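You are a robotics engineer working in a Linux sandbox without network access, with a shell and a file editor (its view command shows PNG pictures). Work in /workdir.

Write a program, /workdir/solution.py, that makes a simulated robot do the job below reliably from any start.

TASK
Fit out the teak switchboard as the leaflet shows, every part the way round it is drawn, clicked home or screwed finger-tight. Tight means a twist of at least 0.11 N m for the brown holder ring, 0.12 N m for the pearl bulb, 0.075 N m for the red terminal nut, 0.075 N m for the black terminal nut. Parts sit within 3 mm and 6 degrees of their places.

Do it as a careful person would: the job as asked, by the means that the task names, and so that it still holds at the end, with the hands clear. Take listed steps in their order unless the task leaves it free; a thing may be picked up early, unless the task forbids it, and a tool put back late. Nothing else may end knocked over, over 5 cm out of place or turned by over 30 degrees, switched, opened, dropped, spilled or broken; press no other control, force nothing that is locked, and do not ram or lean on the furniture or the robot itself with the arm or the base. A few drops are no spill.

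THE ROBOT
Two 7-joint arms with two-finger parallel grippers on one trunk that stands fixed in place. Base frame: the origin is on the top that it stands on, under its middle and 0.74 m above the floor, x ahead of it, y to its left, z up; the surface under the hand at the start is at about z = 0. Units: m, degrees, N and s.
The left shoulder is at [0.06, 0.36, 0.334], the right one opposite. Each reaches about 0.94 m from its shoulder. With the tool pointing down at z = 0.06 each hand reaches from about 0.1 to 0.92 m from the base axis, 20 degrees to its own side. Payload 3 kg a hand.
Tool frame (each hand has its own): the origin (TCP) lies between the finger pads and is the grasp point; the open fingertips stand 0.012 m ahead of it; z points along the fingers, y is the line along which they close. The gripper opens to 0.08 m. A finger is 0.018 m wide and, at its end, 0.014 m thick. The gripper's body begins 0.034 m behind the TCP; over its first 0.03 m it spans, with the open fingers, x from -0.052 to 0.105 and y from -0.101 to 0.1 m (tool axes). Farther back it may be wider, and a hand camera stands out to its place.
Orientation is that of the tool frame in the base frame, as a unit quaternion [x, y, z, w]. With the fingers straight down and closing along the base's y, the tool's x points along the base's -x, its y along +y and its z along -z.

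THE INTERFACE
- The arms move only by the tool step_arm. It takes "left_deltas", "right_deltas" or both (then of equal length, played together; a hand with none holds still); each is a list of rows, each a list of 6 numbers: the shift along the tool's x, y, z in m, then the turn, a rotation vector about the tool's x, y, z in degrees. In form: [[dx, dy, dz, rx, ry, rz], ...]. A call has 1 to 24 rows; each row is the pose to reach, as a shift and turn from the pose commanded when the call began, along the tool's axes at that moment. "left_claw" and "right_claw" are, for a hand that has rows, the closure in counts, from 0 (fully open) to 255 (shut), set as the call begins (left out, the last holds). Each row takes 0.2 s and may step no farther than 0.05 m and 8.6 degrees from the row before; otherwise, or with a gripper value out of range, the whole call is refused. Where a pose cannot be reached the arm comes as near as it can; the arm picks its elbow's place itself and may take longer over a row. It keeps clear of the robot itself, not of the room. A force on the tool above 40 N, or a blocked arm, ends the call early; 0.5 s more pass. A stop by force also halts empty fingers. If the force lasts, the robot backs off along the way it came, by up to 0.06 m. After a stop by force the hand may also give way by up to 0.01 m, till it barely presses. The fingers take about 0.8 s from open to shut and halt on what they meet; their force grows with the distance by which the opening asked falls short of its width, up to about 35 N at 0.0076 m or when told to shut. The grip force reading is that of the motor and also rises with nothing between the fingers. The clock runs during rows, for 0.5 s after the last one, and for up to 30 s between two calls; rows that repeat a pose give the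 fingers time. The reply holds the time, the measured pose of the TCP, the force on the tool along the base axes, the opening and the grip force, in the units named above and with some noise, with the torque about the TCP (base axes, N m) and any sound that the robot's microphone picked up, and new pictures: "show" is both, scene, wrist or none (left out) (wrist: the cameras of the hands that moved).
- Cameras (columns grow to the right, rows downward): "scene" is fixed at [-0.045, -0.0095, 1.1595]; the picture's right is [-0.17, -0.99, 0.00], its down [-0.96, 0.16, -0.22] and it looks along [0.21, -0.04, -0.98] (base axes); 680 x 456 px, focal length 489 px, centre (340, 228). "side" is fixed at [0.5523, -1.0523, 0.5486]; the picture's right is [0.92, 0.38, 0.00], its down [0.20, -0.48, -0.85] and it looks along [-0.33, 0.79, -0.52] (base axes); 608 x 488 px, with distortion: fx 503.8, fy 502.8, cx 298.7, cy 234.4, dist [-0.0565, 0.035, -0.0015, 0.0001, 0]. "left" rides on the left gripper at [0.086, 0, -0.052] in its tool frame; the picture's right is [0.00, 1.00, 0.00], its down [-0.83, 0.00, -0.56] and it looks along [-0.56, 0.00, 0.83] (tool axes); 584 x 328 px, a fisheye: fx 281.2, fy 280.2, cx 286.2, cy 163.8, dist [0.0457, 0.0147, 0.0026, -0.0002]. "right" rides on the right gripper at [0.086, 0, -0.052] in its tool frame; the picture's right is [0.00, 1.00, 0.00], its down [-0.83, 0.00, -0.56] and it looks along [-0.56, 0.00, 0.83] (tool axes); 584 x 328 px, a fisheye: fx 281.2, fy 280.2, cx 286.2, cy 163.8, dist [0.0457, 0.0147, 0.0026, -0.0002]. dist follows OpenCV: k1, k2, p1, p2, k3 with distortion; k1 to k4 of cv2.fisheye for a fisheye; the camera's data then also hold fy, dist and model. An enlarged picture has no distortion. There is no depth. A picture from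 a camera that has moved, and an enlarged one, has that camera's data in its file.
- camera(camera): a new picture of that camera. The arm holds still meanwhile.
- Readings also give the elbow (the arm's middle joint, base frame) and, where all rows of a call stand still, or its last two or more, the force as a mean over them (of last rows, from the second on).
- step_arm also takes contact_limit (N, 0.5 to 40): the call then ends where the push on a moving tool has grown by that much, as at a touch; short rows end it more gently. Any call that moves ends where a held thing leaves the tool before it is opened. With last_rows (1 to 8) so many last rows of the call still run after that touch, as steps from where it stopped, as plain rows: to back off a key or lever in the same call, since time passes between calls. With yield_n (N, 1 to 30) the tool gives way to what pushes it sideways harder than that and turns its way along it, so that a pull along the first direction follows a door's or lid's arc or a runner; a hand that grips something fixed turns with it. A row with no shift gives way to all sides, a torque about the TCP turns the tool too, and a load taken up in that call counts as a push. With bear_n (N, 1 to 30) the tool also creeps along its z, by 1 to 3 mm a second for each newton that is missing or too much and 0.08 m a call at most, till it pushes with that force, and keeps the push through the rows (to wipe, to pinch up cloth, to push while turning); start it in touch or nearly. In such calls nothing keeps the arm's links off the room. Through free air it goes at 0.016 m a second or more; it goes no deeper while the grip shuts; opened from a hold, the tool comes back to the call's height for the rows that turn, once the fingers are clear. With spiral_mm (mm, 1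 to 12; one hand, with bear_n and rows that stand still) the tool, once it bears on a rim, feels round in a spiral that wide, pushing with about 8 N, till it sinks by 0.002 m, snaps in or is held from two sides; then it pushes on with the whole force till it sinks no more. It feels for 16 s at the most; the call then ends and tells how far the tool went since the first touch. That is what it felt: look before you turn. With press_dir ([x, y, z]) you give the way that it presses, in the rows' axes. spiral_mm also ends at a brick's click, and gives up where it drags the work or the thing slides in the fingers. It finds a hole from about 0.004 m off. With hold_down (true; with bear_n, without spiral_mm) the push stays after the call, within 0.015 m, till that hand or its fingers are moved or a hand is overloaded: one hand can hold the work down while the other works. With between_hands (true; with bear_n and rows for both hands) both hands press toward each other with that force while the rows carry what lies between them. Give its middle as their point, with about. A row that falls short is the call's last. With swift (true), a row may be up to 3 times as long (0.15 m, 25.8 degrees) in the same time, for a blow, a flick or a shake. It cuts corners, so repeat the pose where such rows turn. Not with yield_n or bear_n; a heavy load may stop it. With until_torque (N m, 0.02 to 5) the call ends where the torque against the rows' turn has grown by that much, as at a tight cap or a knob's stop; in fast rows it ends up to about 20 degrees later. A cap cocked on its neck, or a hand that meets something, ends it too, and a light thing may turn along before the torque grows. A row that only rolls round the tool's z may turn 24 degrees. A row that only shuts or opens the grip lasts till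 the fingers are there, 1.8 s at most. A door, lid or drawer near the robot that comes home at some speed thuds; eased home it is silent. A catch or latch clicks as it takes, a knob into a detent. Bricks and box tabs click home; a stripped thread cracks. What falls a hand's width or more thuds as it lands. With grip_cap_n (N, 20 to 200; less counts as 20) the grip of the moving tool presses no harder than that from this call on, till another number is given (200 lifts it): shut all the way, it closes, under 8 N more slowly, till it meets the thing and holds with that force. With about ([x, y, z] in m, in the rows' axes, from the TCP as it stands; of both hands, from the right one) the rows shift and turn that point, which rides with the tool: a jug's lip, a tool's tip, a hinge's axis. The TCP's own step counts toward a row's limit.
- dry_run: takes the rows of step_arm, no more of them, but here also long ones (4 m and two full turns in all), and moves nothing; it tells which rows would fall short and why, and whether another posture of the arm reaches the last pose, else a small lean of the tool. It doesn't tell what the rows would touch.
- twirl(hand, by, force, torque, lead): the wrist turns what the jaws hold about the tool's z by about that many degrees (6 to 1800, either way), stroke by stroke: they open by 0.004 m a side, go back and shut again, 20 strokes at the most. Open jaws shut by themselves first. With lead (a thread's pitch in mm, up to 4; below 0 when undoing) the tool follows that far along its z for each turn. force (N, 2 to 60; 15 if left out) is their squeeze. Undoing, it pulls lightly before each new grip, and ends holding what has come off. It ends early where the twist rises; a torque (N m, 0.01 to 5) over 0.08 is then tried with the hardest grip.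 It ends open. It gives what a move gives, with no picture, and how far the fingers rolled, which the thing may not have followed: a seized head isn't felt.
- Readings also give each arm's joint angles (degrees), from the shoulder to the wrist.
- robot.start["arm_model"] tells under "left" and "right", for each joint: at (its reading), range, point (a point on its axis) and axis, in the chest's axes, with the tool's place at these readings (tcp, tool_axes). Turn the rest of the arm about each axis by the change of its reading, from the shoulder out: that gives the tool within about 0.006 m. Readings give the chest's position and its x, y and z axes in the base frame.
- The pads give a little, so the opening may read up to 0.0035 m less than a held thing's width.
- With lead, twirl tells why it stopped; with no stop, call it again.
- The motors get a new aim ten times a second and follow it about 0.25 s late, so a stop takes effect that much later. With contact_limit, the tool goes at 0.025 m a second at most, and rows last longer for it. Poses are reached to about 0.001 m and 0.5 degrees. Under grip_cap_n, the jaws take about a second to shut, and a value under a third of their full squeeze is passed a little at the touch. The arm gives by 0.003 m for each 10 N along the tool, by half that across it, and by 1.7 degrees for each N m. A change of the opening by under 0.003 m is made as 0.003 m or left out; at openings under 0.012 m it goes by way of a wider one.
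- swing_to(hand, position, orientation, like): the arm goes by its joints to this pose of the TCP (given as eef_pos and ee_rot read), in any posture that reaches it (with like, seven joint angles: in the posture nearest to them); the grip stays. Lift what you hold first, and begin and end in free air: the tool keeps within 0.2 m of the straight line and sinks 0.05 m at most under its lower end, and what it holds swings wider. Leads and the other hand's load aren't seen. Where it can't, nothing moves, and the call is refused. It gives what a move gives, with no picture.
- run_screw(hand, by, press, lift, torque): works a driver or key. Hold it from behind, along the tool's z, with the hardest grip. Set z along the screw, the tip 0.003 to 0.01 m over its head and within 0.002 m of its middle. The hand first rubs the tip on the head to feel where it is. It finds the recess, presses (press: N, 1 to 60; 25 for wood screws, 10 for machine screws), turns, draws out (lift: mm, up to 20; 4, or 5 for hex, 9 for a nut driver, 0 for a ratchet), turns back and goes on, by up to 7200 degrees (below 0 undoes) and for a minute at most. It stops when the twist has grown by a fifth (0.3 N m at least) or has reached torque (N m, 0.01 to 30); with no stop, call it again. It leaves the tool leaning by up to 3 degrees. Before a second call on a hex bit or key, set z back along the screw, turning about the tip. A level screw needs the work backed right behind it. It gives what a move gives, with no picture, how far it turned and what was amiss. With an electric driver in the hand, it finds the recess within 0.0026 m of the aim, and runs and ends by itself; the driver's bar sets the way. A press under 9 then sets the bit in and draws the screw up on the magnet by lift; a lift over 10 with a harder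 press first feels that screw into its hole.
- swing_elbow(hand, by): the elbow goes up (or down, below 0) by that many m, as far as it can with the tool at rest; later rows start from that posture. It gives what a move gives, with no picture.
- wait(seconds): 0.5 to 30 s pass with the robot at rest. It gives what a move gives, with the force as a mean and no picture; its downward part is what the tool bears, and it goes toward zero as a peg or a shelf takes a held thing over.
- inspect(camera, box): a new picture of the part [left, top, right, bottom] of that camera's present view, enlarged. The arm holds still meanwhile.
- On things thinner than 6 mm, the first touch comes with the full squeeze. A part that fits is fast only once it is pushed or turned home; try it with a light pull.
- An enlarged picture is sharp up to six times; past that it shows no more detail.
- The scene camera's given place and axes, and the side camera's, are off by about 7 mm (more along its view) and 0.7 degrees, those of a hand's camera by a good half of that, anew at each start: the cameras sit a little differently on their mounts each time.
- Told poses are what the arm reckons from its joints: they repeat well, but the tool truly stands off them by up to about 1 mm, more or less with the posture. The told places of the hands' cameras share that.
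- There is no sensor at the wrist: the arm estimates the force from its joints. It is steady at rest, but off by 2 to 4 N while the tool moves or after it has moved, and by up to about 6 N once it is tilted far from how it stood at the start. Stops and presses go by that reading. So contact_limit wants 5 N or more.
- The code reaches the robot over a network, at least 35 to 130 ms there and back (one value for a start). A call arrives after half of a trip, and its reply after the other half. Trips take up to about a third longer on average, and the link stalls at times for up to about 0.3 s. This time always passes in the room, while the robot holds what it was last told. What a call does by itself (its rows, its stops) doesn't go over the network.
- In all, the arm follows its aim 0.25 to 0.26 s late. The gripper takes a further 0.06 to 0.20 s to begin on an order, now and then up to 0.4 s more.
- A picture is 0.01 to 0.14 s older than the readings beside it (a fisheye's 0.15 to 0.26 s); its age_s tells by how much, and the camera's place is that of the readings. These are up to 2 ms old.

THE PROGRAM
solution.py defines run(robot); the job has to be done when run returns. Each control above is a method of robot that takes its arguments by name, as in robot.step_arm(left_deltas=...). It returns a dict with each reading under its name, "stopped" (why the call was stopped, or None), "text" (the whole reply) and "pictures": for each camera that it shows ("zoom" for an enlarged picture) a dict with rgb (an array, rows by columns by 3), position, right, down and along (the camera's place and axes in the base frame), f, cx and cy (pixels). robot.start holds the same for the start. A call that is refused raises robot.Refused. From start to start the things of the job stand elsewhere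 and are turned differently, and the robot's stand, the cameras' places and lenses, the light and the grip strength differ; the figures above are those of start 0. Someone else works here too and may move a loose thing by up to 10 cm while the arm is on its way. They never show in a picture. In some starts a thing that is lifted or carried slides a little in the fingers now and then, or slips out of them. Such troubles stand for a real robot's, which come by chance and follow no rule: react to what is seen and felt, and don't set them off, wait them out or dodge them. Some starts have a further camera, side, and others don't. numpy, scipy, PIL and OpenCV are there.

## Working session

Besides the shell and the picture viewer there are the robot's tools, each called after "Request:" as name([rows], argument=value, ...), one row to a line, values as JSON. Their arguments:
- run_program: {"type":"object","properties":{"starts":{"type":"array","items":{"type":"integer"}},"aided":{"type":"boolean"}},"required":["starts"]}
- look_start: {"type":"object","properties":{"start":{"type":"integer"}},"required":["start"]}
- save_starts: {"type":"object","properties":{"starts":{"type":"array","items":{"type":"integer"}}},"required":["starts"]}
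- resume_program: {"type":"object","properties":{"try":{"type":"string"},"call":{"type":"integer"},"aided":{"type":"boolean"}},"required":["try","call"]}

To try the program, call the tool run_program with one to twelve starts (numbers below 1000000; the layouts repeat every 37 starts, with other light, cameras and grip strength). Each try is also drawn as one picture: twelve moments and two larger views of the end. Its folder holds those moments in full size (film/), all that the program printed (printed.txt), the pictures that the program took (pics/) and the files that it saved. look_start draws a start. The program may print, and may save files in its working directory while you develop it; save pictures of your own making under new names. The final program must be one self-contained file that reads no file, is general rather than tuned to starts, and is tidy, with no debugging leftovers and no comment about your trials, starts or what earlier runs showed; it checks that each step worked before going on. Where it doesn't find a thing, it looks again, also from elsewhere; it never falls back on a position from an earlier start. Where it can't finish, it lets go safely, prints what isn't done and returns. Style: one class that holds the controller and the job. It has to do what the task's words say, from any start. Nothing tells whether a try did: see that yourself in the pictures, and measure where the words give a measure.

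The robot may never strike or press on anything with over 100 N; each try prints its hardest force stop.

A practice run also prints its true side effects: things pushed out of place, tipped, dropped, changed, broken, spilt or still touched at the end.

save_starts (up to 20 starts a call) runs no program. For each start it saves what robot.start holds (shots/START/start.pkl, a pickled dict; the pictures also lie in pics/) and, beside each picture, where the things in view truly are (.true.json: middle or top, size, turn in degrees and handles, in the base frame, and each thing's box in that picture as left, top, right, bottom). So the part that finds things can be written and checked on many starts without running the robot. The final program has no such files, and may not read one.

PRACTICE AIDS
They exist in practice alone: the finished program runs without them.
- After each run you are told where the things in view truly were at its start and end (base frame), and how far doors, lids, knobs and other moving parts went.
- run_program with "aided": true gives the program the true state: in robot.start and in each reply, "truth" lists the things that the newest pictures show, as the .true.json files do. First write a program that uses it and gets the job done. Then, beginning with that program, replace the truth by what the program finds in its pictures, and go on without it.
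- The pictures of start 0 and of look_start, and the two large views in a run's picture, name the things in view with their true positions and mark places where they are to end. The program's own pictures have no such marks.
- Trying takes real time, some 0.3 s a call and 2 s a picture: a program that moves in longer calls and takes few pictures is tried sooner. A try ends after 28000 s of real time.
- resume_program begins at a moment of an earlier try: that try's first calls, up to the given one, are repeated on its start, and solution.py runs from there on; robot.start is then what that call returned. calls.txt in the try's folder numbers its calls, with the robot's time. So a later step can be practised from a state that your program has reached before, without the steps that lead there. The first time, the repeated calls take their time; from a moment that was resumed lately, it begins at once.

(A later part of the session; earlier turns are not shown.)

```bash
cd /workdir; sed -n 1,330p src/h_robot.py
```

```text
# ---------------------------------------------------------------- the controller and the job

MOUNT = shift(0.086, 0, -0.052) @ turn(y=-34.25) @ turn(z=90)   # a hand's camera in its tool frame
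SIGHT = turn(y=-26)[:3, 2]              # the middle of what that camera sees past the fingers
# Where a hand looks over the table from: its bearing and distance from its shoulder, and its tilt.
LOOKOUTS = ((-65, 0.33, 26), (-42, 0.47, 12), (-8, 0.47, 12), (0, 0.33, 26), (30, 0.47, 12), (65, 0.33, 26))
LOOKOUT_HEIGHT = 0.38
WIDE_OPEN = 0.0805
ATTEMPTS = 16                           # for each part


def placed(things):
    return [(SHAPES[thing.kind].solids, thing.pose) for thing in things if thing.pose is not None]


class Fitter:
    """Drives the robot through the leaflet's steps. A step that goes wrong raises RuntimeError."""

    def __init__(self, robot):
        self.robot = robot
        self.readings = robot.start
        self.arms = {hand: read_arm(robot.start["arm_model"][hand], robot.start["chest position"]) for hand in HANDS}
        self.board = self.fixtures = self.relief = None
        self.draw_map()
        # For each camera: the error of its mount, the colour it gives to grey and where it sees the board.
        self.eyes = {hand: Record(error=np.eye(4), grey=np.ones(3), board=None) for hand in HANDS}
        # A thing that is `tumbled` may be any way up; one that is `loose` may lean on something.
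        unknown = Record(pose=None, lost=True, fitted=False, tumbled=False, loose=0.0, seat=None)
        self.parts = [amended(unknown, kind=seat.kind, seat=seat, tumbled=seat.kind == "tester") for seat in SEATS]
        self.round_rest = amended(unknown, kind="round rest")
        self.things = [*self.parts, self.round_rest, amended(unknown, kind="square rest")]
        self.mirages = []                               # sightings that a close look did not bear out
        self.snags = {hand: [] for hand in HANDS}       # poses of a hand that did not work out
        self.hand = HANDS[0]                            # the hand at work; the other one is parked
        self.bound_for = None                           # the grasp or set-down that it is making for
        self.load = None
        self.sounds = ""                                # what has been heard since a part was offered to its seat

    # ------------------------------------------------------------ moving

    def call(self, control, **arguments):
        try:
            reply = getattr(self.robot, control)(**arguments)
        except self.robot.Refused as refusal:
            raise RuntimeError(f"{control} was refused: {refusal}") from None
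        if "left_eef_pos" in reply:
            self.readings = reply
        self.sounds += "".join(re.findall(r"heard:(.*)", reply["text"])).replace("click", "snap")
        return reply

    @property
    def tool(self):
        pose = shift(*self.readings[self.hand + "_eef_pos"])
        pose[:3, :3] = Rotation.from_quat(self.readings[self.hand + "_ee_rot"]).as_matrix()
        return pose

    @property
    def opening(self):
        return self.readings[self.hand + "_grip_width"]

    @property
    def clicked(self):
        return self.sounds.count("snap") > self.sounds.count("pop")

    def others(self, thing):
        return [other for other in self.things if other is not thing]

    def draw_map(self, leaflet=None):
        """Note what stands fast: the robot and, once the leaflet is found, the bench with all on it."""
        self.fixtures = [(TRUNK, UPRIGHT)] + [(ARM_FOOT, shift(*arm.shoulder[:2])) for arm in self.arms.values()]
        self.relief = np.zeros(MAP_CELLS, np.float32)
        for solids, pose in self.fixtures:
            pile_up(self.relief, solids, pose, 5 * MM if solids is TRUNK else 20 * MM)
        if leaflet is not None:
            self.fixtures += [(BOARD.solids, self.board), (LEAFLET.solids, leaflet)]
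            for solids, pose in (*self.fixtures[-2:], (BESIDE_TABLE, self.board), ([BEHIND_LEAFLET], leaflet)):
                pile_up(self.relief, solids, pose, 3 * MM if pose is leaflet else 0)

    def room(self, without=None):
        """What the planning has to know of the surroundings."""
        relief = self.relief.copy()
        for solids, pose in placed(self.others(without)):
            pile_up(relief, solids, pose)
        return Record(layers=widen(relief), arms=self.arms, snags=self.snags, board=self.board)

    def rows(self, poses):
        """Poses as the robot takes them; their turns run on past half a circle."""
        rows, swing = [], np.zeros(3)
        for change in inverse(self.tool) @ np.array(poses):
            least = rotation_vector(change)
            swing = least + 360 * unit(least) * round((swing - least) @ unit(least) / 360)
            rows.append([*change[:3, 3].tolist(), *swing.tolist()])
        return {self.hand + "_deltas": rows}

    def shortfall(self, poses):
        """By how much the working hand would miss some poses on a way through them; a degree counts as a millimetre."""
        poses = poses[::-1][::1 + len(poses) // 24][::-1]
        text = self.call("dry_run", **self.rows(poses))["text"]
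        return max((float(length) + MM * float(angle) + MM
                    for length, angle in re.findall(r"short by ([\d.]+) m and ([\d.]+)", text)), default=0.0)

    def step(self, poses, opening=None, **options):
        """One call that takes the hand through some poses."""
        if opening is not None:
            options[self.hand + "_claw"] = int(np.clip(round(255 * (1 - opening / WIDE_OPEN)), 0, 255))
        return self.call("step_arm", **self.rows(poses), **options)

    def follow(self, poses, goal, **options):
        """Go through some poses and come to rest at a goal. Only a touch that was asked for may end that early."""
        poses = [*poses, goal, goal]
        for first in range(0, len(poses), 24):
            piece = poses[first:first + 24]
            stopped = self.step(piece, **options)["stopped"]
            self.check_load()
            if stopped and "contact_limit" in options:
                return
            if stopped or not close(self.tool, piece[-1], 0.012, 3):
                raise RuntimeError(f"the {self.hand} hand did not get through: {stopped or 'it fell short'}")

    def slide(self, goal, stride=0.02, **options):
        self.follow(paced(np.array([self.tool, goal]), stride), goal, **options)

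    def feel(self, goal, by_way_of=None):
        """Go gently toward a pose till something is touched; returns the distance that is left."""
        corner = self.tool if by_way_of is None else by_way_of
        self.follow(paced(np.array([self.tool, corner, goal]), 3.5 * MM), goal, contact_limit=7)
        return apart(self.tool, goal)[0]

    def travel(self, goal, floor=0.0, opening=None):
        cargo = np.zeros((0, 3))
        if self.load:
            cargo = carry(inverse(self.load.grasp), skin(SHAPES[self.load.thing.kind].solids, 0.012))
        tried = {}
        for rows in routes(self.room(), self.hand, self.tool, goal, max(self.opening, opening or 0), cargo, floor):
            tried.setdefault(self.shortfall(rows), rows)
            if 0 in tried:
                break
        if not tried:
            raise RuntimeError(f"the {self.hand} hand has no free way")
        self.follow(tried[min(tried)], goal, opening=opening)

    def lookout(self, bearing, distance, tilt):
        shoulder = self.arms[self.hand].shoulder
        return (shift(*shoulder[:2], LOOKOUT_HEIGHT) @ turn(z=np.sign(shoulder[1]) * bearing)
                @ shift(distance) @ turn(y=tilt) @ DOWN)

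    def posture(self, pose):
        return solve_arm(self.arms[self.hand], pose[None])[0][0]

    def twisted(self):
        """Whether the arm has strayed from the posture with the elbow up, which the planning counts on."""
        return np.abs(self.posture(self.tool) - self.readings[self.hand + "_joint angles"]).max() > 25

    def take_post(self, post, floor=0.2, opening=None):
        """Take the hand to a pose high in free air, and untwist the arm there."""
        for stuck in (False, True):
            with contextlib.suppress(RuntimeError):
                if stuck:
                    self.call("swing_elbow", hand=self.hand, by=0.4)
                    self.slide(shift(z=max(0, 0.22 - self.tool[2, 3])) @ self.tool)
                if opening or not close(self.tool, post, 0.02, 5):
                    self.travel(post, floor, opening)
                break
        with contextlib.suppress(RuntimeError):
            if self.tool[2, 3] > 0.18 and (self.twisted() or not close(self.tool, post, 0.02, 5)):
                self.call("swing_to", hand=self.hand, position=post[:3, 3].tolist(), like=self.posture(post).tolist(),
                          orientation=Rotation.from_matrix(post[:3, :3]).as_quat().tolist())
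        if not close(self.tool, post, 0.02, 5):
            raise RuntimeError(f"the {self.hand} hand does not get into free air")

    def park(self):
        self.take_post(self.lookout(*LOOKOUTS[-1]), LOOKOUT_HEIGHT if self.board is None else 0.2)

    def use(self, hand):
        if hand != self.hand:
            self.park()
            self.hand = hand

    def hover(self, thing, way):
        """Bring an empty hand to where it looks at a thing before taking it."""
        self.use(way.hand)
        grasp, shoulder = thing.pose @ way.grasp, self.arms[way.hand].shoulder
        if self.tool[2, 3] > 0.3 or (self.twisted() and not close(self.tool, grasp, 0.15, 180)):
            bearing = np.sign(shoulder[1]) * np.degrees(np.arctan2(*(grasp[:3, 3] - shoulder)[1::-1]))
            self.take_post(self.lookout(np.clip(bearing, -42, 42), 0.47, 12))
        self.bound_for = grasp
        if not close(self.tool, withdrawn(grasp, HOVER), 0.004, 3):
            self.travel(withdrawn(grasp, HOVER), opening=way.opening)

    def back_off(self):
        """Rise from where the hand has worked, no farther than to where it looked from."""
        worked, self.bound_for = self.bound_for, None
        if worked is not None and close(self.tool, worked, HOVER - 0.01, 181):
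            self.slide(withdrawn(self.tool, min(HOVER - apart(self.tool, worked)[0], 0.05)), 0.012)

        self.step([self.tool], opening)

    def check_load(self):
        if self.load and self.opening < 0.005:
            thing, self.load = self.load.thing, None
            thing.lost = thing.tumbled = True
            self.bound_for = None
            raise RuntimeError(f"the {thing.kind} slipped out of the fingers")

    def let_go(self, pose, gap):
        """Open the fingers and leave the load at a pose."""
        load, self.load = self.load, None
        load.thing.pose, load.thing.loose = pose, 0.0
        self.set_grip(load.width + 2 * gap)

    # ------------------------------------------------------------ looking

    def look(self, point, radius):
        """An enlarged picture, by the working hand's camera, of what lies about a point."""
        lens = self.robot.start["pictures"][self.hand]
        size = np.array(lens["rgb"].shape[1::-1])
        ray = carry(inverse(self.tool @ MOUNT), point)
        middle = np.clip((lens["cx"], lens["cy"]) + lens["f"] * unit(ray[:2]) * np.arccos(unit(ray)[2]), 40, size - 40)
        half = np.minimum(lens["f"] * np.arctan(radius / np.linalg.norm(ray)), np.minimum(middle, size - middle))
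        box = [int(edge) for edge in (*middle - half, *middle + half)]
        view = make_view(self.call("inspect", camera=self.hand, box=box)["pictures"]["zoom"])
        view.eye, view.fingers = self.eyes[self.hand], [(fingers(self.opening), self.tool)]
        view.pose = view.told @ view.eye.error
        return view

    def cargo(self):
        return [(SHAPES[self.load.thing.kind].solids, self.tool @ inverse(self.load.grasp))] if self.load else []

    def sweep(self, swerve):
        """Pictures of the whole table by both hands; swerve turns their lookouts aside."""
        views = []
        for hand in (self.hand, *set(HANDS) - {self.hand}):
            self.use(hand)
            for bearing, distance, tilt in LOOKOUTS:
                self.take_post(self.lookout(bearing + swerve, distance, tilt), LOOKOUT_HEIGHT, WIDE_OPEN)
                views.append(self.look(carry(self.tool, MOUNT[:3, 3] + SIGHT), 0.6))
        return views

    def circle_board(self, swerve):
        """Pictures of the board by the working hand, from all the sides that it can get to."""
        arm, middle, views = self.arms[self.hand], self.board[:3, 3], []
        bearing = np.degrees(np.arctan2(*(middle - arm.shoulder)[1::-1]))
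        for roll, tilt in ((50, 15), (-20, 26), (-90, 5), (-160, 0)):
            ways = [Record(hand=self.hand, opening=WIDE_OPEN, cost=(abs(rolled) + abs(tilted)) / 10,
                           grasp=turn(z=bearing - arm.sense * (roll + rolled + swerve)) @ turn(y=tilt + tilted)
                           @ DOWN @ shift(*-(MOUNT[:3, 3] + 0.27 * SIGHT)))
                    for rolled in range(-30, 31, 15) for tilted in range(-30, 31, 10)]
            for way in possible(self.room(), ways, shift(*middle))[:1]:
                self.travel(shift(*middle) @ way.grasp, 0.2)
                views.append(self.look(middle, 0.15))
        return views

    def get_bearings(self, swerve):
        """Find the board and the leaflet, learn how the cameras sit, and find the parts."""
        for self.hand in sorted(HANDS, key=lambda hand: -self.readings[hand + "_eef_pos"][2]):
            self.park()
        views = self.sweep(swerve)
        board, support = find_board(views)
        if support < 0.35:
            raise RuntimeError("the board is not to be seen")
        self.board = board
        self.draw_map(find_leaflet(views, board))
        for hand in HANDS:
            self.use(hand)
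            eye, nearer = self.eyes[hand], self.circle_board(swerve)
            views += nearer
            eye.board, eye.error, support = calibrate(
                [view for view in views if view.eye is eye and glimpse(view, board[:3, 3])[1]], board)
            if support < 0.6 or not nearer:
                raise RuntimeError(f"the {hand} camera does not show the board clearly")
        self.board = between(*(eye.board for eye in self.eyes.values()), [0.5])[0]
        for view in views:
            view.pose = view.told @ view.eye.error
        self.draw_map(find_leaflet(views, self.board))
        for eye in self.eyes.values():
            grey = np.median(np.vstack([self.see_table(view) for view in views if view.eye is eye]), 0)
            eye.grey = grey / grey.mean()
        self.take_stock(views, thorough=True)

    def see_table(self, view):
        """Mark where a view shows the table; returns the colours there."""
        view.depth = depth_of(view, self.fixtures + view.fingers + self.cargo())
        view.table = depth_of(view, [([TABLE], self.board)]) < view.depth
        return cv2.resize(view.rgb, view.table.shape[::-1], interpolation=cv2.INTER_AREA)[view.table]

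    def take_stock(self, views, thorough):
        """Check the loose things that some views should show, and look in them for those that are lost."""
        for view in views:
            self.see_table(view)
            study(view, view.table, view.eye.grey)
        for thing in self.things:
            if thing.pose is not None and not thing.fitted:
                clear = [amended(view, depth=np.minimum(view.depth, depth_of(view, placed(self.others(thing)))))
                         for view in views if glimpse(view, middle_of(thing))[1]]
                if any(share_shown(view, SHAPES[thing.kind], thing.pose) > 0.9 for view in clear):
                    thing.lost = fit_resting(clear, SHAPES[thing.kind], thing.pose)[1] < 0.3 or (thing.lost and thorough)
        lost = [thing for thing in self.things if thing.lost]
        for thing, one in zip(lost, self.hunt(views, lost, thorough)):
            if one:
                thing.pose, thing.loose, thing.lost = one.pose, one.loose, False
                thing.tumbled |= lean(one.pose) > 20

    def hunt(self, views, lost, thorough):
        """A sighting, or None, for each lost thing: standing, else lying, else leaning, else on the board."""
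        found, chosen = [], [None] * len(lost)
        for stage, enough in enumerate((1, 1, 0.7, 0.55)[:4 if thorough else 2]):
            settled = [one and (one.merit > enough or not thing.tumbled) for thing, one in zip(lost, chosen)]
            kinds = {thing.kind for thing, sure in zip(lost, settled) if not sure and (thing.seat or stage == 0)}
            known = [thing for thing in self.things if not thing.lost] + list(itertools.compress(chosen, settled))
            for view in views if kinds else []:
                ground = view.table if stage < 3 else depth_of(view, [(BOARD.solids, self.board)]) < FAR
                view.unexplained = cv2.resize(np.float32(ground & (depth_of(view, placed(known)) == FAR)), tuple(view.size // 2))
            for kind in sorted(kinds):
                for form, stances in guises(SHAPES[kind], stage):
                    for one in sightings(views, form, stances, 10 * (stage > 1)):
                        one.kind = kind
                        one.merit *= self.credit(one, known) * (1 if thorough else 0.85) * (0.9 if one.loose else 1)
                        found.append(one)
            chosen = share_out(found, [thing.kind for thing in lost])
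        return chosen

    def credit(self, one, known):
        """How far to believe a sighting: not at all inside something else, and less where one has misled."""
        middle = middle_of(one)
        for solids, pose in self.fixtures + placed(thing for thing in known if "rest" not in thing.kind):
            if any((body.planes @ inverse(pose) @ (*middle, 1)).max() < 3 * MM for body in solids):
                return 0.0
        return 0.7 ** sum(mirage.kind == one.kind and np.linalg.norm(middle_of(mirage) - middle) < 0.01
                          and mirage.pose[:3, 2] @ one.pose[:3, 2] > 0.9 for mirage in self.mirages)
```

```bash
cd /workdir; sed -n 330,650p src/h_robot.py
```

```text
                          and mirage.pose[:3, 2] @ one.pose[:3, 2] > 0.9 for mirage in self.mirages)

    def doubt(self, thing):
        self.mirages.append(amended(thing))
        thing.lost = True

    def search(self, thing):
        """Look for a lost thing all over the table and the board, each time from other places."""
        for swerve in (0, 12, -10):
            self.take_stock(self.sweep(swerve) + self.circle_board(swerve), thorough=True)
            if not thing.lost:
                return
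        raise LookupError(f"the {thing.kind} is nowhere to be seen")

    def look_at(self, thing):
        view = self.look(middle_of(thing), SHAPES[thing.kind].radius + 0.02)
        view.depth = depth_of(view, self.fixtures + view.fingers + self.cargo() + placed(self.others(thing)))
        view.blocked = share_shown(view, SHAPES[thing.kind], thing.pose) < 0.5
        return view

    def measure(self, thing, views, changes=()):
        """Measure where a thing rests; changes are turns of it that might suit the views better."""
        form = SHAPES[thing.kind]

        def fitted(pose, trust):
            pose, support = fit_resting(views, form, pose, (5, 4, 3, 2, 1.2, 1), thing.loose)
            edges = sum(len(outline(view, form, inverse(view.pose) @ pose, MM)[0]) for view in views)
            return max(support + trust - 0.55, 0) * edges + support, pose, support

        first = fitted(thing.pose, 0.015)
        rivals = [fitted(turned_over(amended(thing, pose=first[1]), change), 0) for change in changes]
        _, pose, support = max([first, *rivals], key=lambda fit: fit[0])
        if support < 0.42:
            self.doubt(thing)
            raise RuntimeError(f"the {thing.kind} is not where it seemed to be")
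        thing.pose = pose

    def tell_apart(self, thing, view):
        """The two square modules look alike from afar, but only the outlet has deep black holes."""
        twins = {part.kind: part for part in self.parts if part.kind in ("regulator", "outlet") and not part.fitted}
        if len(twins) == 2 and thing.kind in twins and lean(thing.pose) < 20:
            if (read_ink([view], SHAPES["outlet"], thing.pose)[1] > 0.45) != (thing.kind == "outlet"):
                for part, other in zip(twins.values(), [amended(twin) for twin in reversed(twins.values())]):
                    part.pose, part.lost, part.tumbled, part.loose = other.pose, other.lost, other.tumbled, other.loose
                self.bound_for = None
                raise RuntimeError("the regulator and the outlet were taken for each other")

    def examine(self, thing):
        """From above a thing, see that it is still there and which way up and round it is. Returns the view."""
        form, expected = SHAPES[thing.kind], middle_of(thing)
        self.take_stock([self.look(expected, 0.18)], thorough=False)
        if np.linalg.norm(middle_of(thing) - expected) > 0.015:
            raise RuntimeError(f"the {thing.kind} has moved")
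        changes = [turn(y=flip) @ turn(z=spin) for flip in (0, 180) for spin in range(0, form.alike or 90, 90)]
        for again in (False, True):
            if again:
                self.travel(shift(z=0.02) @ self.tool @ shift(x=-0.04))
            view = self.look_at(thing)
            if view.blocked:
                continue
            self.measure(thing, [view], changes[1:] if thing.tumbled else ())
            thing.lost = False
            self.tell_apart(thing, view)
            if not len(form.ink):
                return view
            pose, clearness = read_ink([view], form, thing.pose)
            if clearness > 0.06 and (form.alike or lean(pose) < 20):
                thing.pose = turned_over(thing, inverse(thing.pose) @ pose)
                self.measure(thing, [view])
            if clearness > 0.06 or lean(pose) > 20:
                return view
        if thing.tumbled and not view.blocked:
            thing.pose = turned_over(thing, turn(y=180))
        raise RuntimeError(f"the face of the {thing.kind} is not to be seen")

    def see_load(self, wary):
        """See how the load sits in the fingers. Returns the view."""
        load, form = self.load, SHAPES[self.load.thing.kind]
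        view = self.look(carry(self.tool @ inverse(load.grasp), form.middle / 2), form.radius + 0.04)
        view.depth = depth_of(view, self.fixtures + view.fingers + placed(self.things))
        held, support = fit_held(view, form, self.tool, inverse(load.square), wary)
        if support > 0.5:
            load.grasp = inverse(held)
        return view

    # ------------------------------------------------------------ handling

    def choose(self, thing):
        """The best way to take a thing, or None: to fit it if that goes well from where it is, else to move it."""
        room, choices = self.room(without=thing), []
        for search in (None, *SEARCHES):
            if search:
                ways = possible(room, ways_to_lift(SHAPES[thing.kind], thing.pose, *search), thing.pose)
                ways = ways_to_move(room, thing, ways, self.rests_for(thing))
            else:
                ways = possible(room, ways_to_fit(room, thing.seat), thing.pose)
            for way in ways:
                way.cost += apart(self.tool, thing.pose @ way.grasp)[1] / 400 if way.hand == self.hand else 0.5
            for way in ranked(ways)[:25]:
                grasp = thing.pose @ way.grasp
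                cramped = way.hand == self.hand and grasp[0, 3] < 0.3 and close(self.tool, grasp, 0.15, 60)
                short = self.shortfall([withdrawn(grasp, 0.04), grasp]) / MM if cramped else 0
                choices = ranked([*choices, amended(way, cost=way.cost + short, strain=way.strain + short)])
                if not short:
                    break
            if choices and choices[0].strain < 3.3:
                break
        return choices[0] if choices else None

    def rests_for(self, thing):
        rest = self.round_rest
        return [rest.pose[:3, 3]] if thing.kind == "bulb" and not rest.lost else []

    def next_to_take(self, part):
        """The part and a way to take it or, if it is hemmed in, the same for a neighbour."""
        def distance(other):
            return np.linalg.norm(middle_of(other) - middle_of(part))

        for thing in sorted((other for other in self.parts if not other.fitted and not other.lost), key=distance):
            way = distance(thing) < 0.14 and self.choose(thing)
            if way:
                return thing, way
        self.doubt(part)
        raise RuntimeError(f"neither hand can get at the {part.kind}")

    def pick(self, thing, way):
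        """Take a thing, measuring it on the way down."""
        self.hover(thing, way)
        first = self.examine(thing)
        way = self.choose(thing)
        if not way:
            raise RuntimeError(f"the {thing.kind} is hemmed in")
        self.hover(thing, way)
        reach = 0.016 - carry(inverse(way.grasp), SHAPES[thing.kind].corners)[:, 2].min()
        self.slide(withdrawn(self.bound_for, reach + 0.012), opening=way.opening)
        second = self.look_at(thing)
        if not second.blocked:
            self.measure(thing, [second])
            if thing.loose or self.tool[2, 0] < -0.1:
                self.measure(thing, [first, second])
        grasp = thing.pose @ way.grasp
        if self.feel(grasp, by_way_of=withdrawn(grasp, reach)) > (4 if way.goal is None else 2.5) * MM:
            raise RuntimeError(f"the fingers met something on their way to the {thing.kind}")
        self.set_grip(0)
        if self.opening < 0.008 or (way.goal is not None and not -4.5 * MM < self.opening - way.width < 2 * MM):
            self.set_grip(way.opening)
            raise RuntimeError(f"the fingers missed the {thing.kind}")
        self.load, thing.pose = amended(way, thing=thing, square=way.grasp), None
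        self.slide(withdrawn(grasp, 0.035), 0.012)
        self.bound_for = None

    def set_down(self):
        """Leave the load on a free spot of the table."""
        load, thing = self.load, self.load.thing
        moves = ways_to_move(self.room(), thing, [amended(load, cost=0)], self.rests_for(thing))
        if not moves:
            raise RuntimeError(f"there is nowhere to leave the {thing.kind}")
        place = moves[0].place
        self.bound_for = place @ load.grasp
        self.travel(withdrawn(self.bound_for, HOVER))
        self.take_stock([self.look(place[:3, 3], 0.18)], thorough=False)
        if not possible(self.room(), [load], place):
            raise RuntimeError("the spot is not free any more")
        for rest in self.rests_for(thing):
            if np.linalg.norm(rest - place[:3, 3]) < 0.01:
                self.measure(self.round_rest, [self.look_at(self.round_rest)])
                place = shift(*self.round_rest.pose[:3, 3] - rest) @ place
        self.see_load(wary=not close(load.grasp, load.square, 3 * MM, 3))
        goal = place @ load.grasp
        goal = shift(z=dip(goal, -MM) - 0.5 * MM) @ goal
        self.slide(shift(z=0.035) @ goal)
        if self.feel(goal) > 0.01:
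            raise RuntimeError(f"the {thing.kind} met something on its way down")
        self.let_go(grounded(SHAPES[thing.kind], place), PICK_GAP)
        thing.pose = turned_over(thing, UPRIGHT)
        self.back_off()

    def aim(self, wary):
        """Bring the load just over its seat, by a picture of both. Returns the part's pose when it is home."""
        load, seat, board = self.load, self.load.thing.seat, self.eyes[self.hand].board
        self.bound_for = board @ load.goal @ load.grasp
        self.travel(shift(z=seat.depth + 0.014) @ self.bound_for)
        view = self.see_load(wary)
        if not close(load.grasp, load.square, 0.012, 8):
            raise RuntimeError(f"the {seat.kind} has shifted in the fingers")
        view.depth = depth_of(view, view.fingers + self.cargo() + placed(self.things))
        seen, support = fit_pose([view], BOARD, board, (1, 1, 0, 0, 0, 0), (2, 1.5, 1))
        home = (seen if support > 0.5 else board) @ load.goal
        self.feel(shift(z=seat.depth + 0.002) @ home @ load.grasp)
        return home

    def press(self, force, rows=3, **options):
        self.step([self.tool] * rows, bear_n=force, press_dir=(-self.tool[2, :3]).tolist(), **options)
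        self.check_load()

    def shove(self):
        """Push straight down firmly, then ease off."""
        self.press(29, rows=14)
        self.press(4, rows=10)

    def height_over(self, home):
        return (self.tool @ inverse(self.load.grasp) - home)[2, 3]

    def push_home(self):
        """Push the load into its seat till it clicks; if it binds in the grip, finish with the shut fingers' tips."""
        load, thing, self.sounds = self.load, self.load.thing, ""
        for spiral in (3, 5, 7):
            home = self.aim(wary=spiral > 3)
            self.press(20, spiral_mm=spiral)
            if not self.clicked and self.height_over(home) < thing.seat.depth - 3 * MM:
                self.shove()
            if "snap" in self.sounds or self.height_over(home) < 4 * MM:
                break
            self.feel(shift(z=thing.seat.depth + 0.004) @ home @ load.grasp)
        else:
            raise RuntimeError(f"the {thing.kind} does not find its way in")
        self.let_go(home, SEAT_GAP)
        on_top = shift(z=dip(home @ load.square, carry(home, SHAPES[thing.kind].corners)[:, 2].max())) @ home @ load.square
        for _ in range(2):
            if not self.clicked:
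                self.slide(shift(z=0.008 + (on_top - self.tool)[2, 3]) @ self.tool, 0.012)
                self.set_grip(0)
                self.feel(shift(z=-0.005) @ on_top, by_way_of=shift(z=0.008) @ on_top)
                self.shove()
        if "snap" not in self.sounds:
            raise RuntimeError(f"the {thing.kind} does not click home")

    def screw_home(self):
        """Set the load on its thread and turn it till it is tight."""
        load, thing, thread = self.load, self.load.thing, self.load.thing.seat.thread
        for spiral in (3, 5, 7):
            home = self.aim(wary=spiral > 3)
            self.feel(shift(z=thread.length - 3 * MM) @ home @ load.grasp)
            if self.height_over(home) > thread.length + 1.5 * MM:
                self.press(8, spiral_mm=spiral)
            if self.height_over(home) < thread.length + 1.5 * MM:
                break
        else:
            raise RuntimeError(f"the {thing.kind} does not find its thread")
        if not close(load.grasp, load.square, 2 * MM, 2):
            self.set_grip(load.width + 2 * SEAT_GAP)
            self.slide(shift(z=thread.length) @ home @ load.square, 3 * MM)
        self.load, thing.pose, rolled = None, home, 0.0
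        needed = 360 * thread.length / MM / thread.pitch
        for _ in range(6):
            reply = self.call("twirl", hand=self.hand, by=min(1440, 1.5 * needed - rolled + 10), force=15,
                              torque=thread.torque, lead=thread.pitch)
            rolled += abs(reply.get("fingers rolled", 0))
            tight = "torque asked" in (reply["stopped"] or "")
            if (tight and rolled > 0.7 * needed) or rolled > 1.5 * needed:
                break
        if not tight or rolled < 0.7 * needed:
            raise RuntimeError(f"the {thing.kind} does not screw home")

    # ------------------------------------------------------------ the job

    def persist(self, task, attempts):
        """Call task(attempt) till it tells that it is done, backing off after each setback."""
        for attempt in range(attempts):
            try:
                if task(attempt):
                    return
            except RuntimeError as setback:
                print(f"Setback: {setback}.")
                if self.bound_for is not None:
                    self.snags[self.hand].append(self.bound_for)
                with contextlib.suppress(RuntimeError):
                    self.back_off()
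        raise LookupError("no way to go on was found")

    def advance(self, part):
        """Take a part one move nearer to its seat; tells whether it is home."""
        if part.fitted:
            return True
        if self.load:
            self.set_down()
        if part.lost:
            self.search(part)
        self.pick(*self.next_to_take(part))
        if self.load.thing is not part or self.load.goal is None:
            return False
        if part.seat.thread:
            self.screw_home()
        else:
            self.push_home()
        part.fitted = True
        self.back_off()
        return True

    def stand_clear(self, attempt):
        """Leave any load on a free spot or, failing that, on what lies under it, and park the hand."""
        if self.load and attempt < 3:
            self.set_down()
        elif self.load:
            self.feel(shift(z=-self.tool[2, 3]) @ self.tool)
            self.let_go(self.tool @ inverse(self.load.grasp), PICK_GAP)
        self.park()
        return True

    def run(self):
        try:
            self.persist(lambda attempt: self.get_bearings(8 * attempt) or True, 3)
            for part in self.parts:
                self.persist(lambda attempt: self.advance(part), ATTEMPTS)
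        except LookupError as failure:
            print(f"Stopped: {failure}.")
        with contextlib.suppress(LookupError):
            self.persist(self.stand_clear, 6)
        left = [part.kind for part in self.parts if not part.fitted]
        print(f"Not fitted: {', '.join(left)}." if left else "The switchboard is fitted out.")


def run(robot):
    Fitter(robot).run()
```

```bash
cd /workdir; cat dev/harness.py dev/stress.py dev/part.py dev/z.py dev/rep.py dev/edit.py
```

```text
import os, sys, time, traceback, pickle, resource
np.set_printoptions(suppress=True, linewidth=200)
LIMIT = 3900
TRUE = {'red switch module':'red switch','white switch module':'white switch','green switch module':'green switch','speed regulator':'regulator','black regulator knob':'knob','three-pin outlet module':'outlet','yellow plug-in tester':'tester','porcelain fuse carrier':'fuse carrier','brown holder ring':'holder ring','pearl bulb':'bulb','red terminal nut':'red nut','black terminal nut':'black nut','grey test capacitor':'grey capacitor'}
def mm(v): return np.round(np.asarray(v) * 1e3, 1)
def spy(name, tell):
    plain = globals()[name]
    def spied(*a, **k):
        r = plain(*a, **k); tell(r, *a); return r
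    globals()[name] = spied
spy('fit_held', lambda r, v, f, t, h, w: print('   held', mm((r[0] @ inverse(h))[:3, 3]), rotation_vector(r[0] @ inverse(h))[1].round(1), round(r[1], 2)))
spy('read_ink', lambda r, v, f, p: print('   ink', round(heading(inverse(p) @ r[0])), round(r[1], 2)))
spy('calibrate', lambda r, *a: print('   cal', mm(r[0][:3, 3]), heading(r[0]).round(2), mm(r[1][:3, 3]), round(r[2], 2)))
spy('fit_pose', lambda r, v, f, p, *a: print('   board', mm((r[0] - p)[:2, 3]), round(r[1], 2)) if len(v) == 1 else 0)
spy('fit_resting', lambda r, v, f, p, re=(0,), lo=0: print('   rest', mm((r[0] - p)[:2, 3]), round(lean(r[0])), round(r[1], 2)) if re[-1] == 1 else 0)
class Logged(Fitter):
    def __init__(self, robot):
        super().__init__(robot); self.t0 = time.time(); self.truth = []; self.n = 0; self.pics = 0
    def say(self, *a): print(f"[{self.n} p{self.pics} {self.readings['time_s']:.0f}s]", *a)
    def call(self, control, **k):
        if time.time() - self.t0 > LIMIT or self.readings['time_s'] > float(open('/workdir/SIMLIMIT').read()) or os.path.exists('/workdir/STOP'): raise SystemError('watchdog')
        self.n += 1; self.pics += control == 'inspect'; r = super().call(control, **k)
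        if r.get('truth'): self.truth = r['truth']
        heard = [l for l in r['text'].split('\n') if 'heard' in l]
        if r['stopped'] or heard or control == 'twirl' or 'bear_n' in k:
            self.say('  ', control, 'bear' * ('bear_n' in k), (r['stopped'] or '').split('hand): ')[-1][:130].split('; the comm')[0], heard, r.get('fingers rolled', ''), mm(self.tool[:3, 3]), mm(self.opening))
        if 'short' in r['text'] and 'every row is in reach' not in r['text']:
            self.say('  SHORT', control, len(k[self.hand + '_deltas']), self.hand, np.int32(mm(self.tool[:3, 3])), np.int32(self.readings[self.hand + '_joint angles']), ' '.join(l for l in r['text'].split('\n') if 'short' in l or control == 'dry_run')[:700])
        return r
    def look(self, *a):
        v = super().look(*a)
        with open('looks.pkl', 'ab') as f: pickle.dump(dict(p=self.pics, n=self.n, hand=self.hand, tool=self.tool, opening=self.opening, eye=v.eye, load=self.load, things=self.things, truth=self.truth, board=self.board), f)
        return v
    def advance(self, part):
        with open('states.pkl', 'ab') as f: pickle.dump({k: v for k, v in vars(self).items() if k not in ('robot', 'readings', 'relief', 't0')}, f)
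        return super().advance(part)
    def error(self, thing, pose=None):
        p = carry(thing.pose if pose is None else pose, SHAPES[thing.kind].middle)
        T = [t for t in self.truth if TRUE.get(t['name'], t['name']) == thing.kind]
        if not T: return ''
        t = min(T, key=lambda t: np.linalg.norm(t['centre'] - p))
        return f"err {mm(p - t['centre'])} yaw {wrap(heading(thing.pose if pose is None else pose) - t['yaw'], SHAPES[thing.kind].period or 1):.0f} tilt {t['tilt']}"
    def hunt(self, views, lost, thorough):
        t = time.process_time(); r = super().hunt(views, lost, thorough)
        if lost: self.say('hunt', f'{time.process_time() - t:.0f}s', *(f"{a.kind}:" + (f"{b.merit:.2f}@{np.int32(mm(middle_of(b)))}/{lean(b.pose):.0f}" if b else 'NONE') for a, b in zip(lost, r)))
        return r
    def measure(self, thing, *a):
        super().measure(thing, *a); self.say('  measured', self.error(thing))
    def pick(self, thing, way):
        self.say('PICK', thing.kind, way.hand, 'fit' if way.goal is not None else 'move', round(way.cost, 1), 'cpu', round(time.process_time()))
        super().pick(thing, way); self.say('  took', self.hand, mm(self.opening), 'lean', round(180 - lean(self.tool)), np.int32(self.readings[self.hand + '_joint angles']))
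    def see_load(self, wary):
        r = super().see_load(wary); self.say('  load', self.error(self.load.thing, self.tool @ inverse(self.load.grasp))); return r
    def let_go(self, pose, gap):
        self.say('  let go', mm(pose[:3, 3]), 'off', mm((self.tool @ inverse(self.load.grasp) - pose)[:3, 3]), np.int32(self.readings[self.hand + '_joint angles'])); super().let_go(pose, gap)
def run(robot):
    out = sys.stdout; sys.stdout = open('log.txt', 'w', buffering=1); F = Logged(robot)
    try: F.run()
    except SystemError: print("WATCHDOG")
    except Exception: traceback.print_exc(file=sys.stdout)
    finally:
        print('real', round(time.time() - F.t0), 'cpu', round(time.process_time()), 'MB', resource.getrusage(0).ru_maxrss // 1024); sys.stdout = out
        print('left', [p.kind for p in F.parts if not p.fitted])
LIMIT = 4300
class Logged(Logged):
    def __init__(self, robot):
        super().__init__(robot); rng = self.rng = np.random.default_rng(int(abs(sum(robot.start['pictures']['scene']['position'])) * 1e6) + 1)
        self.drops = set(rng.choice(17, 5, replace=False).tolist()); print('drops', [self.parts[i].kind for i in sorted(self.drops)])
    def follow(self, poses, goal, **o):
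        i = [k for k, p in enumerate(self.parts) if self.load and p is self.load.thing]
        if i and i[0] in self.drops and 'opening' in o and len(poses) > 5:
            self.drops.remove(i[0]); k = int(self.rng.integers(2, 5)); self.step(poses[:k]); self.step(poses[k:k + 2], self.load.width + 0.012)
            self.say('DROPPED', self.load.thing.kind, mm(self.tool[:3, 3])); self.set_grip(0); self.check_load()
        super().follow(poses, goal, **o)
    def call(self, control, **k):
        if control == 'twirl' and k['lead'] < 1:
            self.set_grip(0.024); return {'stopped': 'torque asked', 'fingers rolled': 2200}
        return super().call(control, **k)
    def search(self, thing):
        self.seen = {}
        try: super().search(thing)
        finally: self.say('  TRULY', [(t['centre'], t['tilt']) for t in self.seen.values() if TRUE.get(t['name'], t['name']) == thing.kind])
    def look(self, *a):
        v = super().look(*a); vars(self).setdefault('seen', {}).update({(t['name'], tuple(t['centre'])): t for t in self.truth}); return v
    def persist(self, task, attempts):
        try: super().persist(task, min(attempts, 10))
        except LookupError as e: print('Stopped: GAVE UP', repr(e)); traceback.print_exc(limit=-2, file=sys.stdout)
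"""part.py RUN_start from to [width]: condensed log between call numbers"""
import sys,re
r=sys.argv[1].replace('_','_start'); a,b=int(sys.argv[2]),int(sys.argv[3]); w=int((sys.argv+[150])[4]); n=0; out=[]; shorts=0
for l in open(f'/workdir/runs/{r}/log.txt'):
    m=re.match(r'\[(\d+) p(\d+) \d+s\]',l); n=int(m[1]) if m else n
    if not a<=n<=b: continue
    l=re.sub(r'\s+',' ',l[m.end():] if m else l).strip()
    if l.startswith('SHORT dry'):
        shorts+=1
        if shorts>1: continue
        l='dry:'+re.search(r'\(row \d+: (the arm )?(.*?);',l+'(row 1: ?;')[2]
    else: shorts=0
    if l.startswith('rest'): l='r'+'/'.join(l.split()[-2:])
    if re.match(r"board|Traceback|File|try|~|raise|LookupE|SHORT step",l) or 'as much as was asked' in l: continue
    l=re.sub(r' \[[-\d ]+\]$','',l).replace('measured err','m').replace('Setback: the','!!')[:w]
    if re.match('PICK|hunt',l): out.append(f'\n{m[1]}/p{m[2]} '+l.split(' cpu')[0])
    else: out.append(' | '+l)
print(''.join(out))
"""z.py OUT COLS SCALE RUN_start:p,p,... : montage of the p-th enlarged pictures"""
import sys,glob; sys.path.insert(0,'/workdir')
from mont import mont
import cv2
def zooms(run): return sorted(glob.glob(f'/workdir/runs/{run}/pics/*zoom.png'),key=lambda f:int(f.split('/')[-1].split('_')[0]))
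if __name__=='__main__':
    fs=[];ls=[]
    for a in sys.argv[4:]:
        r,ps=a.split(':'); r=r.replace('_','_start'); Z=zooms(r)
        for p in ps.split(','):
            im=cv2.imread(Z[int(p)-1]); s=float(sys.argv[3])/max(im.shape); fs.append(cv2.resize(im,None,fx=s,fy=s,interpolation=cv2.INTER_AREA)); ls.append(f'{r} p{p}')
    mont(fs,int(sys.argv[2]),'/workdir/v/'+sys.argv[1]+'.png',1.0,ls)
import glob,json,re,sys,os,pickle
for f in sorted(glob.glob('/workdir/src/*.py')): exec(open(f).read())
sys.path.insert(0,'/workdir'); sys.path.insert(0,'/workdir/dev')
from mont import mont
from z import zooms
np.set_printoptions(suppress=True,linewidth=200,precision=2)
def raw(run,p):
    f=zooms(run)[p-1]; d=json.load(open(f[:-3]+'json')); d['rgb']=cv2.imread(f)[...,::-1]; return make_view(d)
def cal(run):
    c=f'/workdir/runs/{run}/cal.pkl'
    if os.path.exists(c): return pickle.load(open(c,'rb'))
    V=[raw(run,p) for p in range(1,21)]; first='left' if V[5].told[1,3]>0 else 'right'; second=({'left','right'}-{first}).pop()
    H=[first]*6+[second]*6+['left']*4+['right']*4
    B,_=find_board(V[:12]); E={}
    for h in HANDS: E[h]=calibrate([v for v,k in zip(V,H) if k==h and glimpse(v,B[:3,3])[1]],B)
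    pickle.dump((H,E),open(c,'wb')); return H,E
def view(run,p,hand=None):
    H,E=cal(run); v=raw(run,p); v.pose=v.told@E[hand or H[p-1]][1]; return v
def draw(v,form,pose,col=(0,255,0),im=None):
    im=np.ascontiguousarray(v.rgb[...,::-1]) if im is None else im
    for x,y in outline(v,form,inverse(v.pose)@pose,1.2*MM)[1]: cv2.circle(im,(int(x*8),int(y*8)),8,col,-1,cv2.LINE_AA,3)
    return im
def stream(f):
    out=[]
    with open(f,'rb') as g:
        while 1:
            try: out.append(pickle.load(g))
            except EOFError: return out
class Stub:
    Refused=ZeroDivisionError
    start=pickle.load(open('/workdir/shots/0/start.pkl','rb'))
def restore(run,p=None):
    """a Fitter as it stood at picture p, and a function giving any picture's view"""
    L={l['p']:l for l in stream(f'/workdir/runs/{run}/looks.pkl')}; S=stream(f'/workdir/runs/{run}/states.pkl')
    F=Fitter(Stub); st=[s for s in S if p is None or s['pics']<=p][-1:] or S[:1]; vars(F).update(st[0])
    if p: F.things=L[p]['things']; F.parts=F.things[:17]; F.round_rest=F.things[17]; F.load=L[p]['load']
    def V(p):
        l=L[p]; v=raw(run,p); v.eye=F.eyes[l['hand']]; v.pose=v.told@v.eye.error; v.fingers=[(fingers(l['opening']),l['tool'])]; v.l=l; return v
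    return F,V
def ready(run,p):
    F,V=restore(run,p); F.draw_map(F.fixtures[-1][1]); return F,V
def sub(f,a,b):
    f='/workdir/src/'+f if '/' not in f else f
    s=open(f).read(); assert s.count(a)==1,(f,a,s.count(a)); open(f,'w').write(s.replace(a,b))
def cut(f,a,b,new):
    f='/workdir/src/'+f if '/' not in f else f
    s=open(f).read(); i=s.index(a); j=s.index(b,i) if b else len(s); open(f,'w').write(s[:i]+new+s[j:])
```

```bash
cd /workdir; cat src/d_parts.py
```

```text
# ---------------------------------------------------------------- finding the parts

# Ranges of hue, saturation and brightness (the table's is 1), and how softly they end.
TINTS = {
    "red": ((-10, 8), (0.35, 1), (0.4, 9)),
    "orange": ((15, 27), (0.6, 1), (0.8, 9)),
    "yellow": ((38, 54), (0.5, 1), (0.5, 9)),
    "green": ((115, 160), (0.22, 1), (0.4, 9)),
    "blue": ((200, 235), (0.3, 1), (0.3, 9)),
    "brown": ((6, 22), (0.22, 0.65), (0, 1.1)),
    "wood": ((24, 36), (0.35, 0.8), (0.3, 9)),
    "white": ((-99, 399), (0, 0.16), (1.25, 9)),
    "black": ((-99, 399), (0, 0.18), (0, 0.6)),
    "grey": ((-99, 399), (0, 0.4), (0, 9)),
}
TINT_SOFTNESS = (5, 0.1, 0.25)
BEARINGS = 8                            # edges are sorted into so many directions
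LIKELY = 0.45                           # the least merit of a part that counts as found


def study(view, table, cast):
    """Add to a view its maps of edges by direction and, at half size, of tints.

    table tells which cells of the depth picture show the table; cast is the camera's grey.
    """
    rgb = view.rgb / np.float32(cast)
    cells = cv2.resize(rgb.mean(2), table.shape[::-1], interpolation=cv2.INTER_AREA)
    cells[~table] = np.median(cells[table] if table.any() else cells)
    light = cv2.resize(cv2.medianBlur(np.clip(cells, 8, 255).astype(np.uint8), 61), tuple(view.size // 2))
    hsv = cv2.cvtColor(cv2.resize(rgb, tuple(view.size // 2), interpolation=cv2.INTER_AREA) / light[..., None], cv2.COLOR_RGB2HSV)
    hsv[..., 0] = (hsv[..., 0] + 60) % 360 - 60
    view.tints = {}
    for colour, ranges in TINTS.items():
        low, high = np.float32(ranges).T
        inside = cv2.split(np.minimum(hsv - low, high - hsv) / np.float32(TINT_SOFTNESS))
        view.tints[colour] = np.uint8(255 * np.clip(1 + np.minimum.reduce(inside), 0, 1))
    across, down = (cv2.Sobel(rgb, -1, *order, scale=0.25) / (rgb.mean(2, keepdims=True) + 40) for order in ((1, 0), (0, 1)))
    even, odd = (across ** 2 - down ** 2).sum(2), 2 * (across * down).sum(2)
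    edges = []
    for angle in np.arange(BEARINGS) * 2 * np.pi / BEARINGS:
        sharp = np.sqrt(np.maximum(2 * (even * np.cos(angle) + odd * np.sin(angle)) - np.hypot(even, odd), 0))
        edges.append(cv2.GaussianBlur(np.uint8(255 * np.clip(sharp / 0.07 - 0.5, 0, 1)), (0, 0), 0.8))
    view.edges = np.dstack(edges)


def share_shown(view, form, pose):
    return in_sight(view, carry(inverse(view.pose) @ pose, form.spots)).mean()


def likeness(view, form, pose, shifts):
    """How well a view's edges and tints suit a part at each shift from a pose, and what share of it the view shows."""
    seen = inverse(view.pose) @ pose
    share = share_shown(view, form, pose)
    spots = project(view, carry(seen, form.spots[visible(view, form, seen, form.spots)])) if share > 0.2 else []
    if len(spots) < 5:
        return np.zeros((2, len(shifts))), 0.0
    _, pixels, normals = outline(view, form, seen, 2.5 * MM)
    bearings = np.rint(np.arctan2(normals[:, 1], normals[:, 0]) / np.pi * BEARINGS).astype(int) % BEARINGS
    middle = carry(pose, form.middle)
    moves = glimpse(view, middle + shifts[:, None])[0] - glimpse(view, middle)[0]

    def index(places, scale):
        return np.rint(places / scale).astype(int) @ (1, view.size[0] // scale)

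    edges = view.edges.take(BEARINGS * (index(pixels, 1) + index(moves, 1)) + bearings, mode="clip")
    tints = view.tints[form.colour].take(index(spots - 0.5, 2) + index(moves, 2), mode="clip")
    return np.array([edges.sum(1) / (255 * len(pixels) + 1), tints.mean(1) / 120]), share


def best_nearby(views, form, pose, reach, step=1 * MM):
    """The merit of a part within reach of a pose by all the views together, and the pose that has it."""
    count = int(reach / step + 0.5)
    shifts = step * np.mgrid[-count:count + 1, -count:count + 1, 0:1].reshape(3, -1).T
    total, weight = np.zeros((2, len(shifts))), 1e-9
    for view in views:
        scores, share = likeness(view, form, pose, shifts)
        total, weight = total + share ** 2 * scores, weight + share ** 2
    merits = total[0] / max(weight, 0.5) * np.minimum(total[1] / weight, 1)
    return merits.max(), shift(*shifts[merits.argmax()]) @ pose


def ground_point(view, pixel, height):
    """Where the ray through a pixel comes down to a height."""
    ray = view.pose[:3, :3] @ rays_of(view, np.asarray(pixel, float))
    return view.pose[:3, 3] + ray * (height - view.pose[2, 3]) / min(ray[2], -0.05)


def leads(view, form, unexplained):
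    """Pixels at which a patch of a part's colour has edges about it."""
    scale = view.f / view.pose[2, 3] / 2
    busy = cv2.resize(view.edges.max(2), tuple(view.size // 2), interpolation=cv2.INTER_AREA) * unexplained / 255
    tinted = view.tints[form.colour] * unexplained / 255
    busy, tinted = (cv2.GaussianBlur(image, (0, 0), 0.35 * form.radius * scale) for image in (busy, tinted))
    strength = tinted * np.sqrt(busy)
    size = 2 * int(0.6 * form.radius * scale) + 1
    peaks = np.argwhere((strength == cv2.dilate(strength, np.ones((size, size)))) & (tinted > 0.06) & (busy > 0.08))
    return [2 * peak[::-1] + 0.5 for peak in sorted(peaks, key=lambda peak: -strength[tuple(peak)])[:8]]


def spins(form, pose):
    """The turn about the vertical after which a part shows the same outline again (0: any turn)."""
    return form.alike if abs(pose[2, 2]) > 0.999 else 360


def guess_poses(view, form, pixel, stances):
    """The likeliest poses of a part whose colour shows at a pixel, best first, with their merits."""
    guesses = []
    for stance in stances:
        for angle in range(0, spins(form, stance) or 1, 10 if form.radius > 0.025 else 20):
            pose = turn(z=angle) @ stance
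            middle = carry(pose, form.heart)
            pose = shift(*ground_point(view, pixel, middle[2]) - middle) @ pose
            guesses.append(best_nearby([view], form, pose, 0.55 * form.radius, 1.6 * MM))
    return sorted(guesses, key=lambda guess: -guess[0])


def fit_resting(views, form, pose, reaches=(3, 2, 1.2), loose=0.0):
    """Like fit_pose, for a part that can only slide and spin; `loose` lets it rise and lean as well."""
    middle = carry(pose, form.middle)

    def moved(numbers):
        return shift(*numbers[:3] * MM) @ about(middle, turn(*numbers[3:])) @ pose

    spin = 8 if spins(form, pose) else 0
    numbers, support = fit_edges(views, form, lambda numbers, view: inverse(view.pose) @ moved(numbers),
                                 np.maximum((5, 5, loose / 2, loose, loose, spin), 1e-3), np.array(reaches) * MM, 1.5 * MM)
    return moved(numbers), support


def sighting(views, form, pose, loose):
    """What the views make of a guess at a part."""
    views = [view for view in views if glimpse(view, carry(pose, form.middle))[1]]
    merit, pose = best_nearby(views, form, pose, 6 * MM)
    if merit > 0.25:
        fitted = fit_resting(views, form, pose, (6, 5, 4, 3, 2, 1.2) if loose else (2.5, 1.5), loose)[0]
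        merit, pose = max((merit, pose), best_nearby(views, form, fitted, 1 * MM, 0.5 * MM), key=lambda fit: fit[0])
    shadowy = form.colour == "black"            # shadows pass for black things, so these have to fit better
    return Record(pose=pose, loose=loose, merit=merit ** (1.7 if shadowy else 1))


def sightings(views, form, stances, loose):
    """All the places at which the views might show a part."""
    found, tried = [], []
    for view in views:
        for pixel in leads(view, form, view.unexplained):
            if sum(np.linalg.norm(ground_point(view, pixel, spot[2]) - spot) < 0.7 * form.radius for spot in tried) < 2:
                guesses = guess_poses(view, form, pixel, stances)[:1 + len(stances) // 2]
                tried += [carry(guesses[0][1], form.heart)] * (2 if guesses[0][0] > LIKELY + 0.1 else 1)
                found += [sighting(views, form, pose, loose) for merit, pose in guesses if merit > 0.3]
    return found


def guises(form, stage):
    """The looks and stances of a part to search for: standing (0), lying (1), leaning (2) or on the board (3)."""
    floor = shift(z=BOARD_HEIGHT * (stage == 3))
    yield form, floor @ (form.attitudes[:1], form.attitudes[1:], form.leanings, form.attitudes + form.leanings)[stage]
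    body = form.solids[0]
    if stage and body.colour == "slate":        # a module on its face shows little but its grey body
        grey = amended(form, colour="grey", spots=skin([body], 8 * MM), heart=body.middle)
        yield grey, floor @ ([form.attitudes[-1]] * (stage != 2) + [grounded(form, turn(x=150))] * (stage > 1))


def middle_of(thing):
    return carry(thing.pose, SHAPES[thing.kind].middle)


def share_out(found, kinds):
    """A likely sighting, or None, for each of the kinds, and no two at one place."""
    places = []
    for one in sorted(found, key=lambda one: -one.merit):
        if one.merit > LIKELY:
            same = [place for place in places if np.linalg.norm((middle_of(place[0]) - middle_of(one))[:2])
                    < 0.75 * max(SHAPES[thing.kind].radius for thing in (place[0], one))]
            if not same:
                places.append([])
            (same[0] if same else places[-1]).append(one)
    table = [[next((one for one in place if one.kind == kind), None) for place in places] for kind in kinds]
    merits = np.array([[one.merit if one else 0 for one in row] for row in table]).reshape(len(kinds), len(places))
    columns = dict(zip(*linear_sum_assignment(-merits ** 2)))
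    return [table[row][columns[row]] if row in columns else None for row in range(len(kinds))]


def lowest(thing):
    return carry(thing.pose, SHAPES[thing.kind].corners)[:, 2].min()


def turned_over(thing, change):
    """The pose in which a thing would rest where it is after a turn about its own axes."""
    form = SHAPES[thing.kind]
    pose = thing.pose @ about(form.heart, change)
    if thing.loose:
        return pose
    spun = [attitude @ turn(z=angle) for attitude in form.attitudes for angle in range(0, 360, form.alike or 360)]
    up = max((attitude[2, :3] for attitude in spun), key=lambda up: up @ pose[2, :3])
    axis = np.cross(up, pose[2, :3])
    righting = turn(*unit(axis) * np.degrees(np.arcsin(min(np.linalg.norm(axis), 1))))
    return grounded(form, pose @ about(form.heart, righting), lowest(thing))


def read_ink(views, form, pose):
    """The pose of a part spun till its ink lies where the views show it, and how clearly that spin wins."""
    angles = np.arange(0, form.period, min(form.alike, 90) or 1)
    spots = carry_each(np.array([pose @ turn(z=angle) for angle in angles]), form.ink)
    scores = np.zeros(len(angles))
    for view in views:
        seen = inverse(view.pose) @ pose
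        if unit(inverse(seen)[:3, 3] - form.ink[0])[2] > 0.25 and glimpse(view, spots)[1].all():
            shades = sample(view.rgb[..., 1], glimpse(view, spots)[0]).mean(1)
            scores += form.ink_sign * np.log((shades + 10) / (np.median(shades) + 10)) / len(views)
    best = angles[scores.argmax()]
    offsets = wrap(angles - best, form.period)
    weights = np.maximum(scores - 0.5 * scores.max(), 0) * (np.abs(offsets) < 45) + 1e-9 * (offsets == 0)
    return pose @ turn(z=best + np.average(offsets, weights=weights)), scores.max() - scores[np.abs(offsets) > 45].max()


def fit_held(view, form, tool, held, wary):
    """The pose of a held part in the tool's frame; wary makes it readier to believe that the part has slid."""
    def moved(numbers):
        return shift(*numbers[:3] * MM) @ turn(y=numbers[3]) @ held

    def place(numbers, view):
        return inverse(view.pose) @ tool @ moved(numbers)

    numbers, support = fit_edges([view], form, place, (1, 0.5, 0.3, 0.5), MM * np.array([2.5, 2, 1.2, 1]))
    if support < (0.8 if wary else 0.6):
        slid = max((fit_edges([view], form, place, (3, 0.5, 3, 5), MM * np.array([4, 3, 2, 1.2, 1]), start=(0, 0, sunk, swung))
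                    for sunk in (-3, 1, 5, 9) for swung in range(-20, 21, 10)), key=lambda fit: fit[1])
        if slid[1] > support + 0.15:
            numbers, support = slid
    return moved(numbers), support
```

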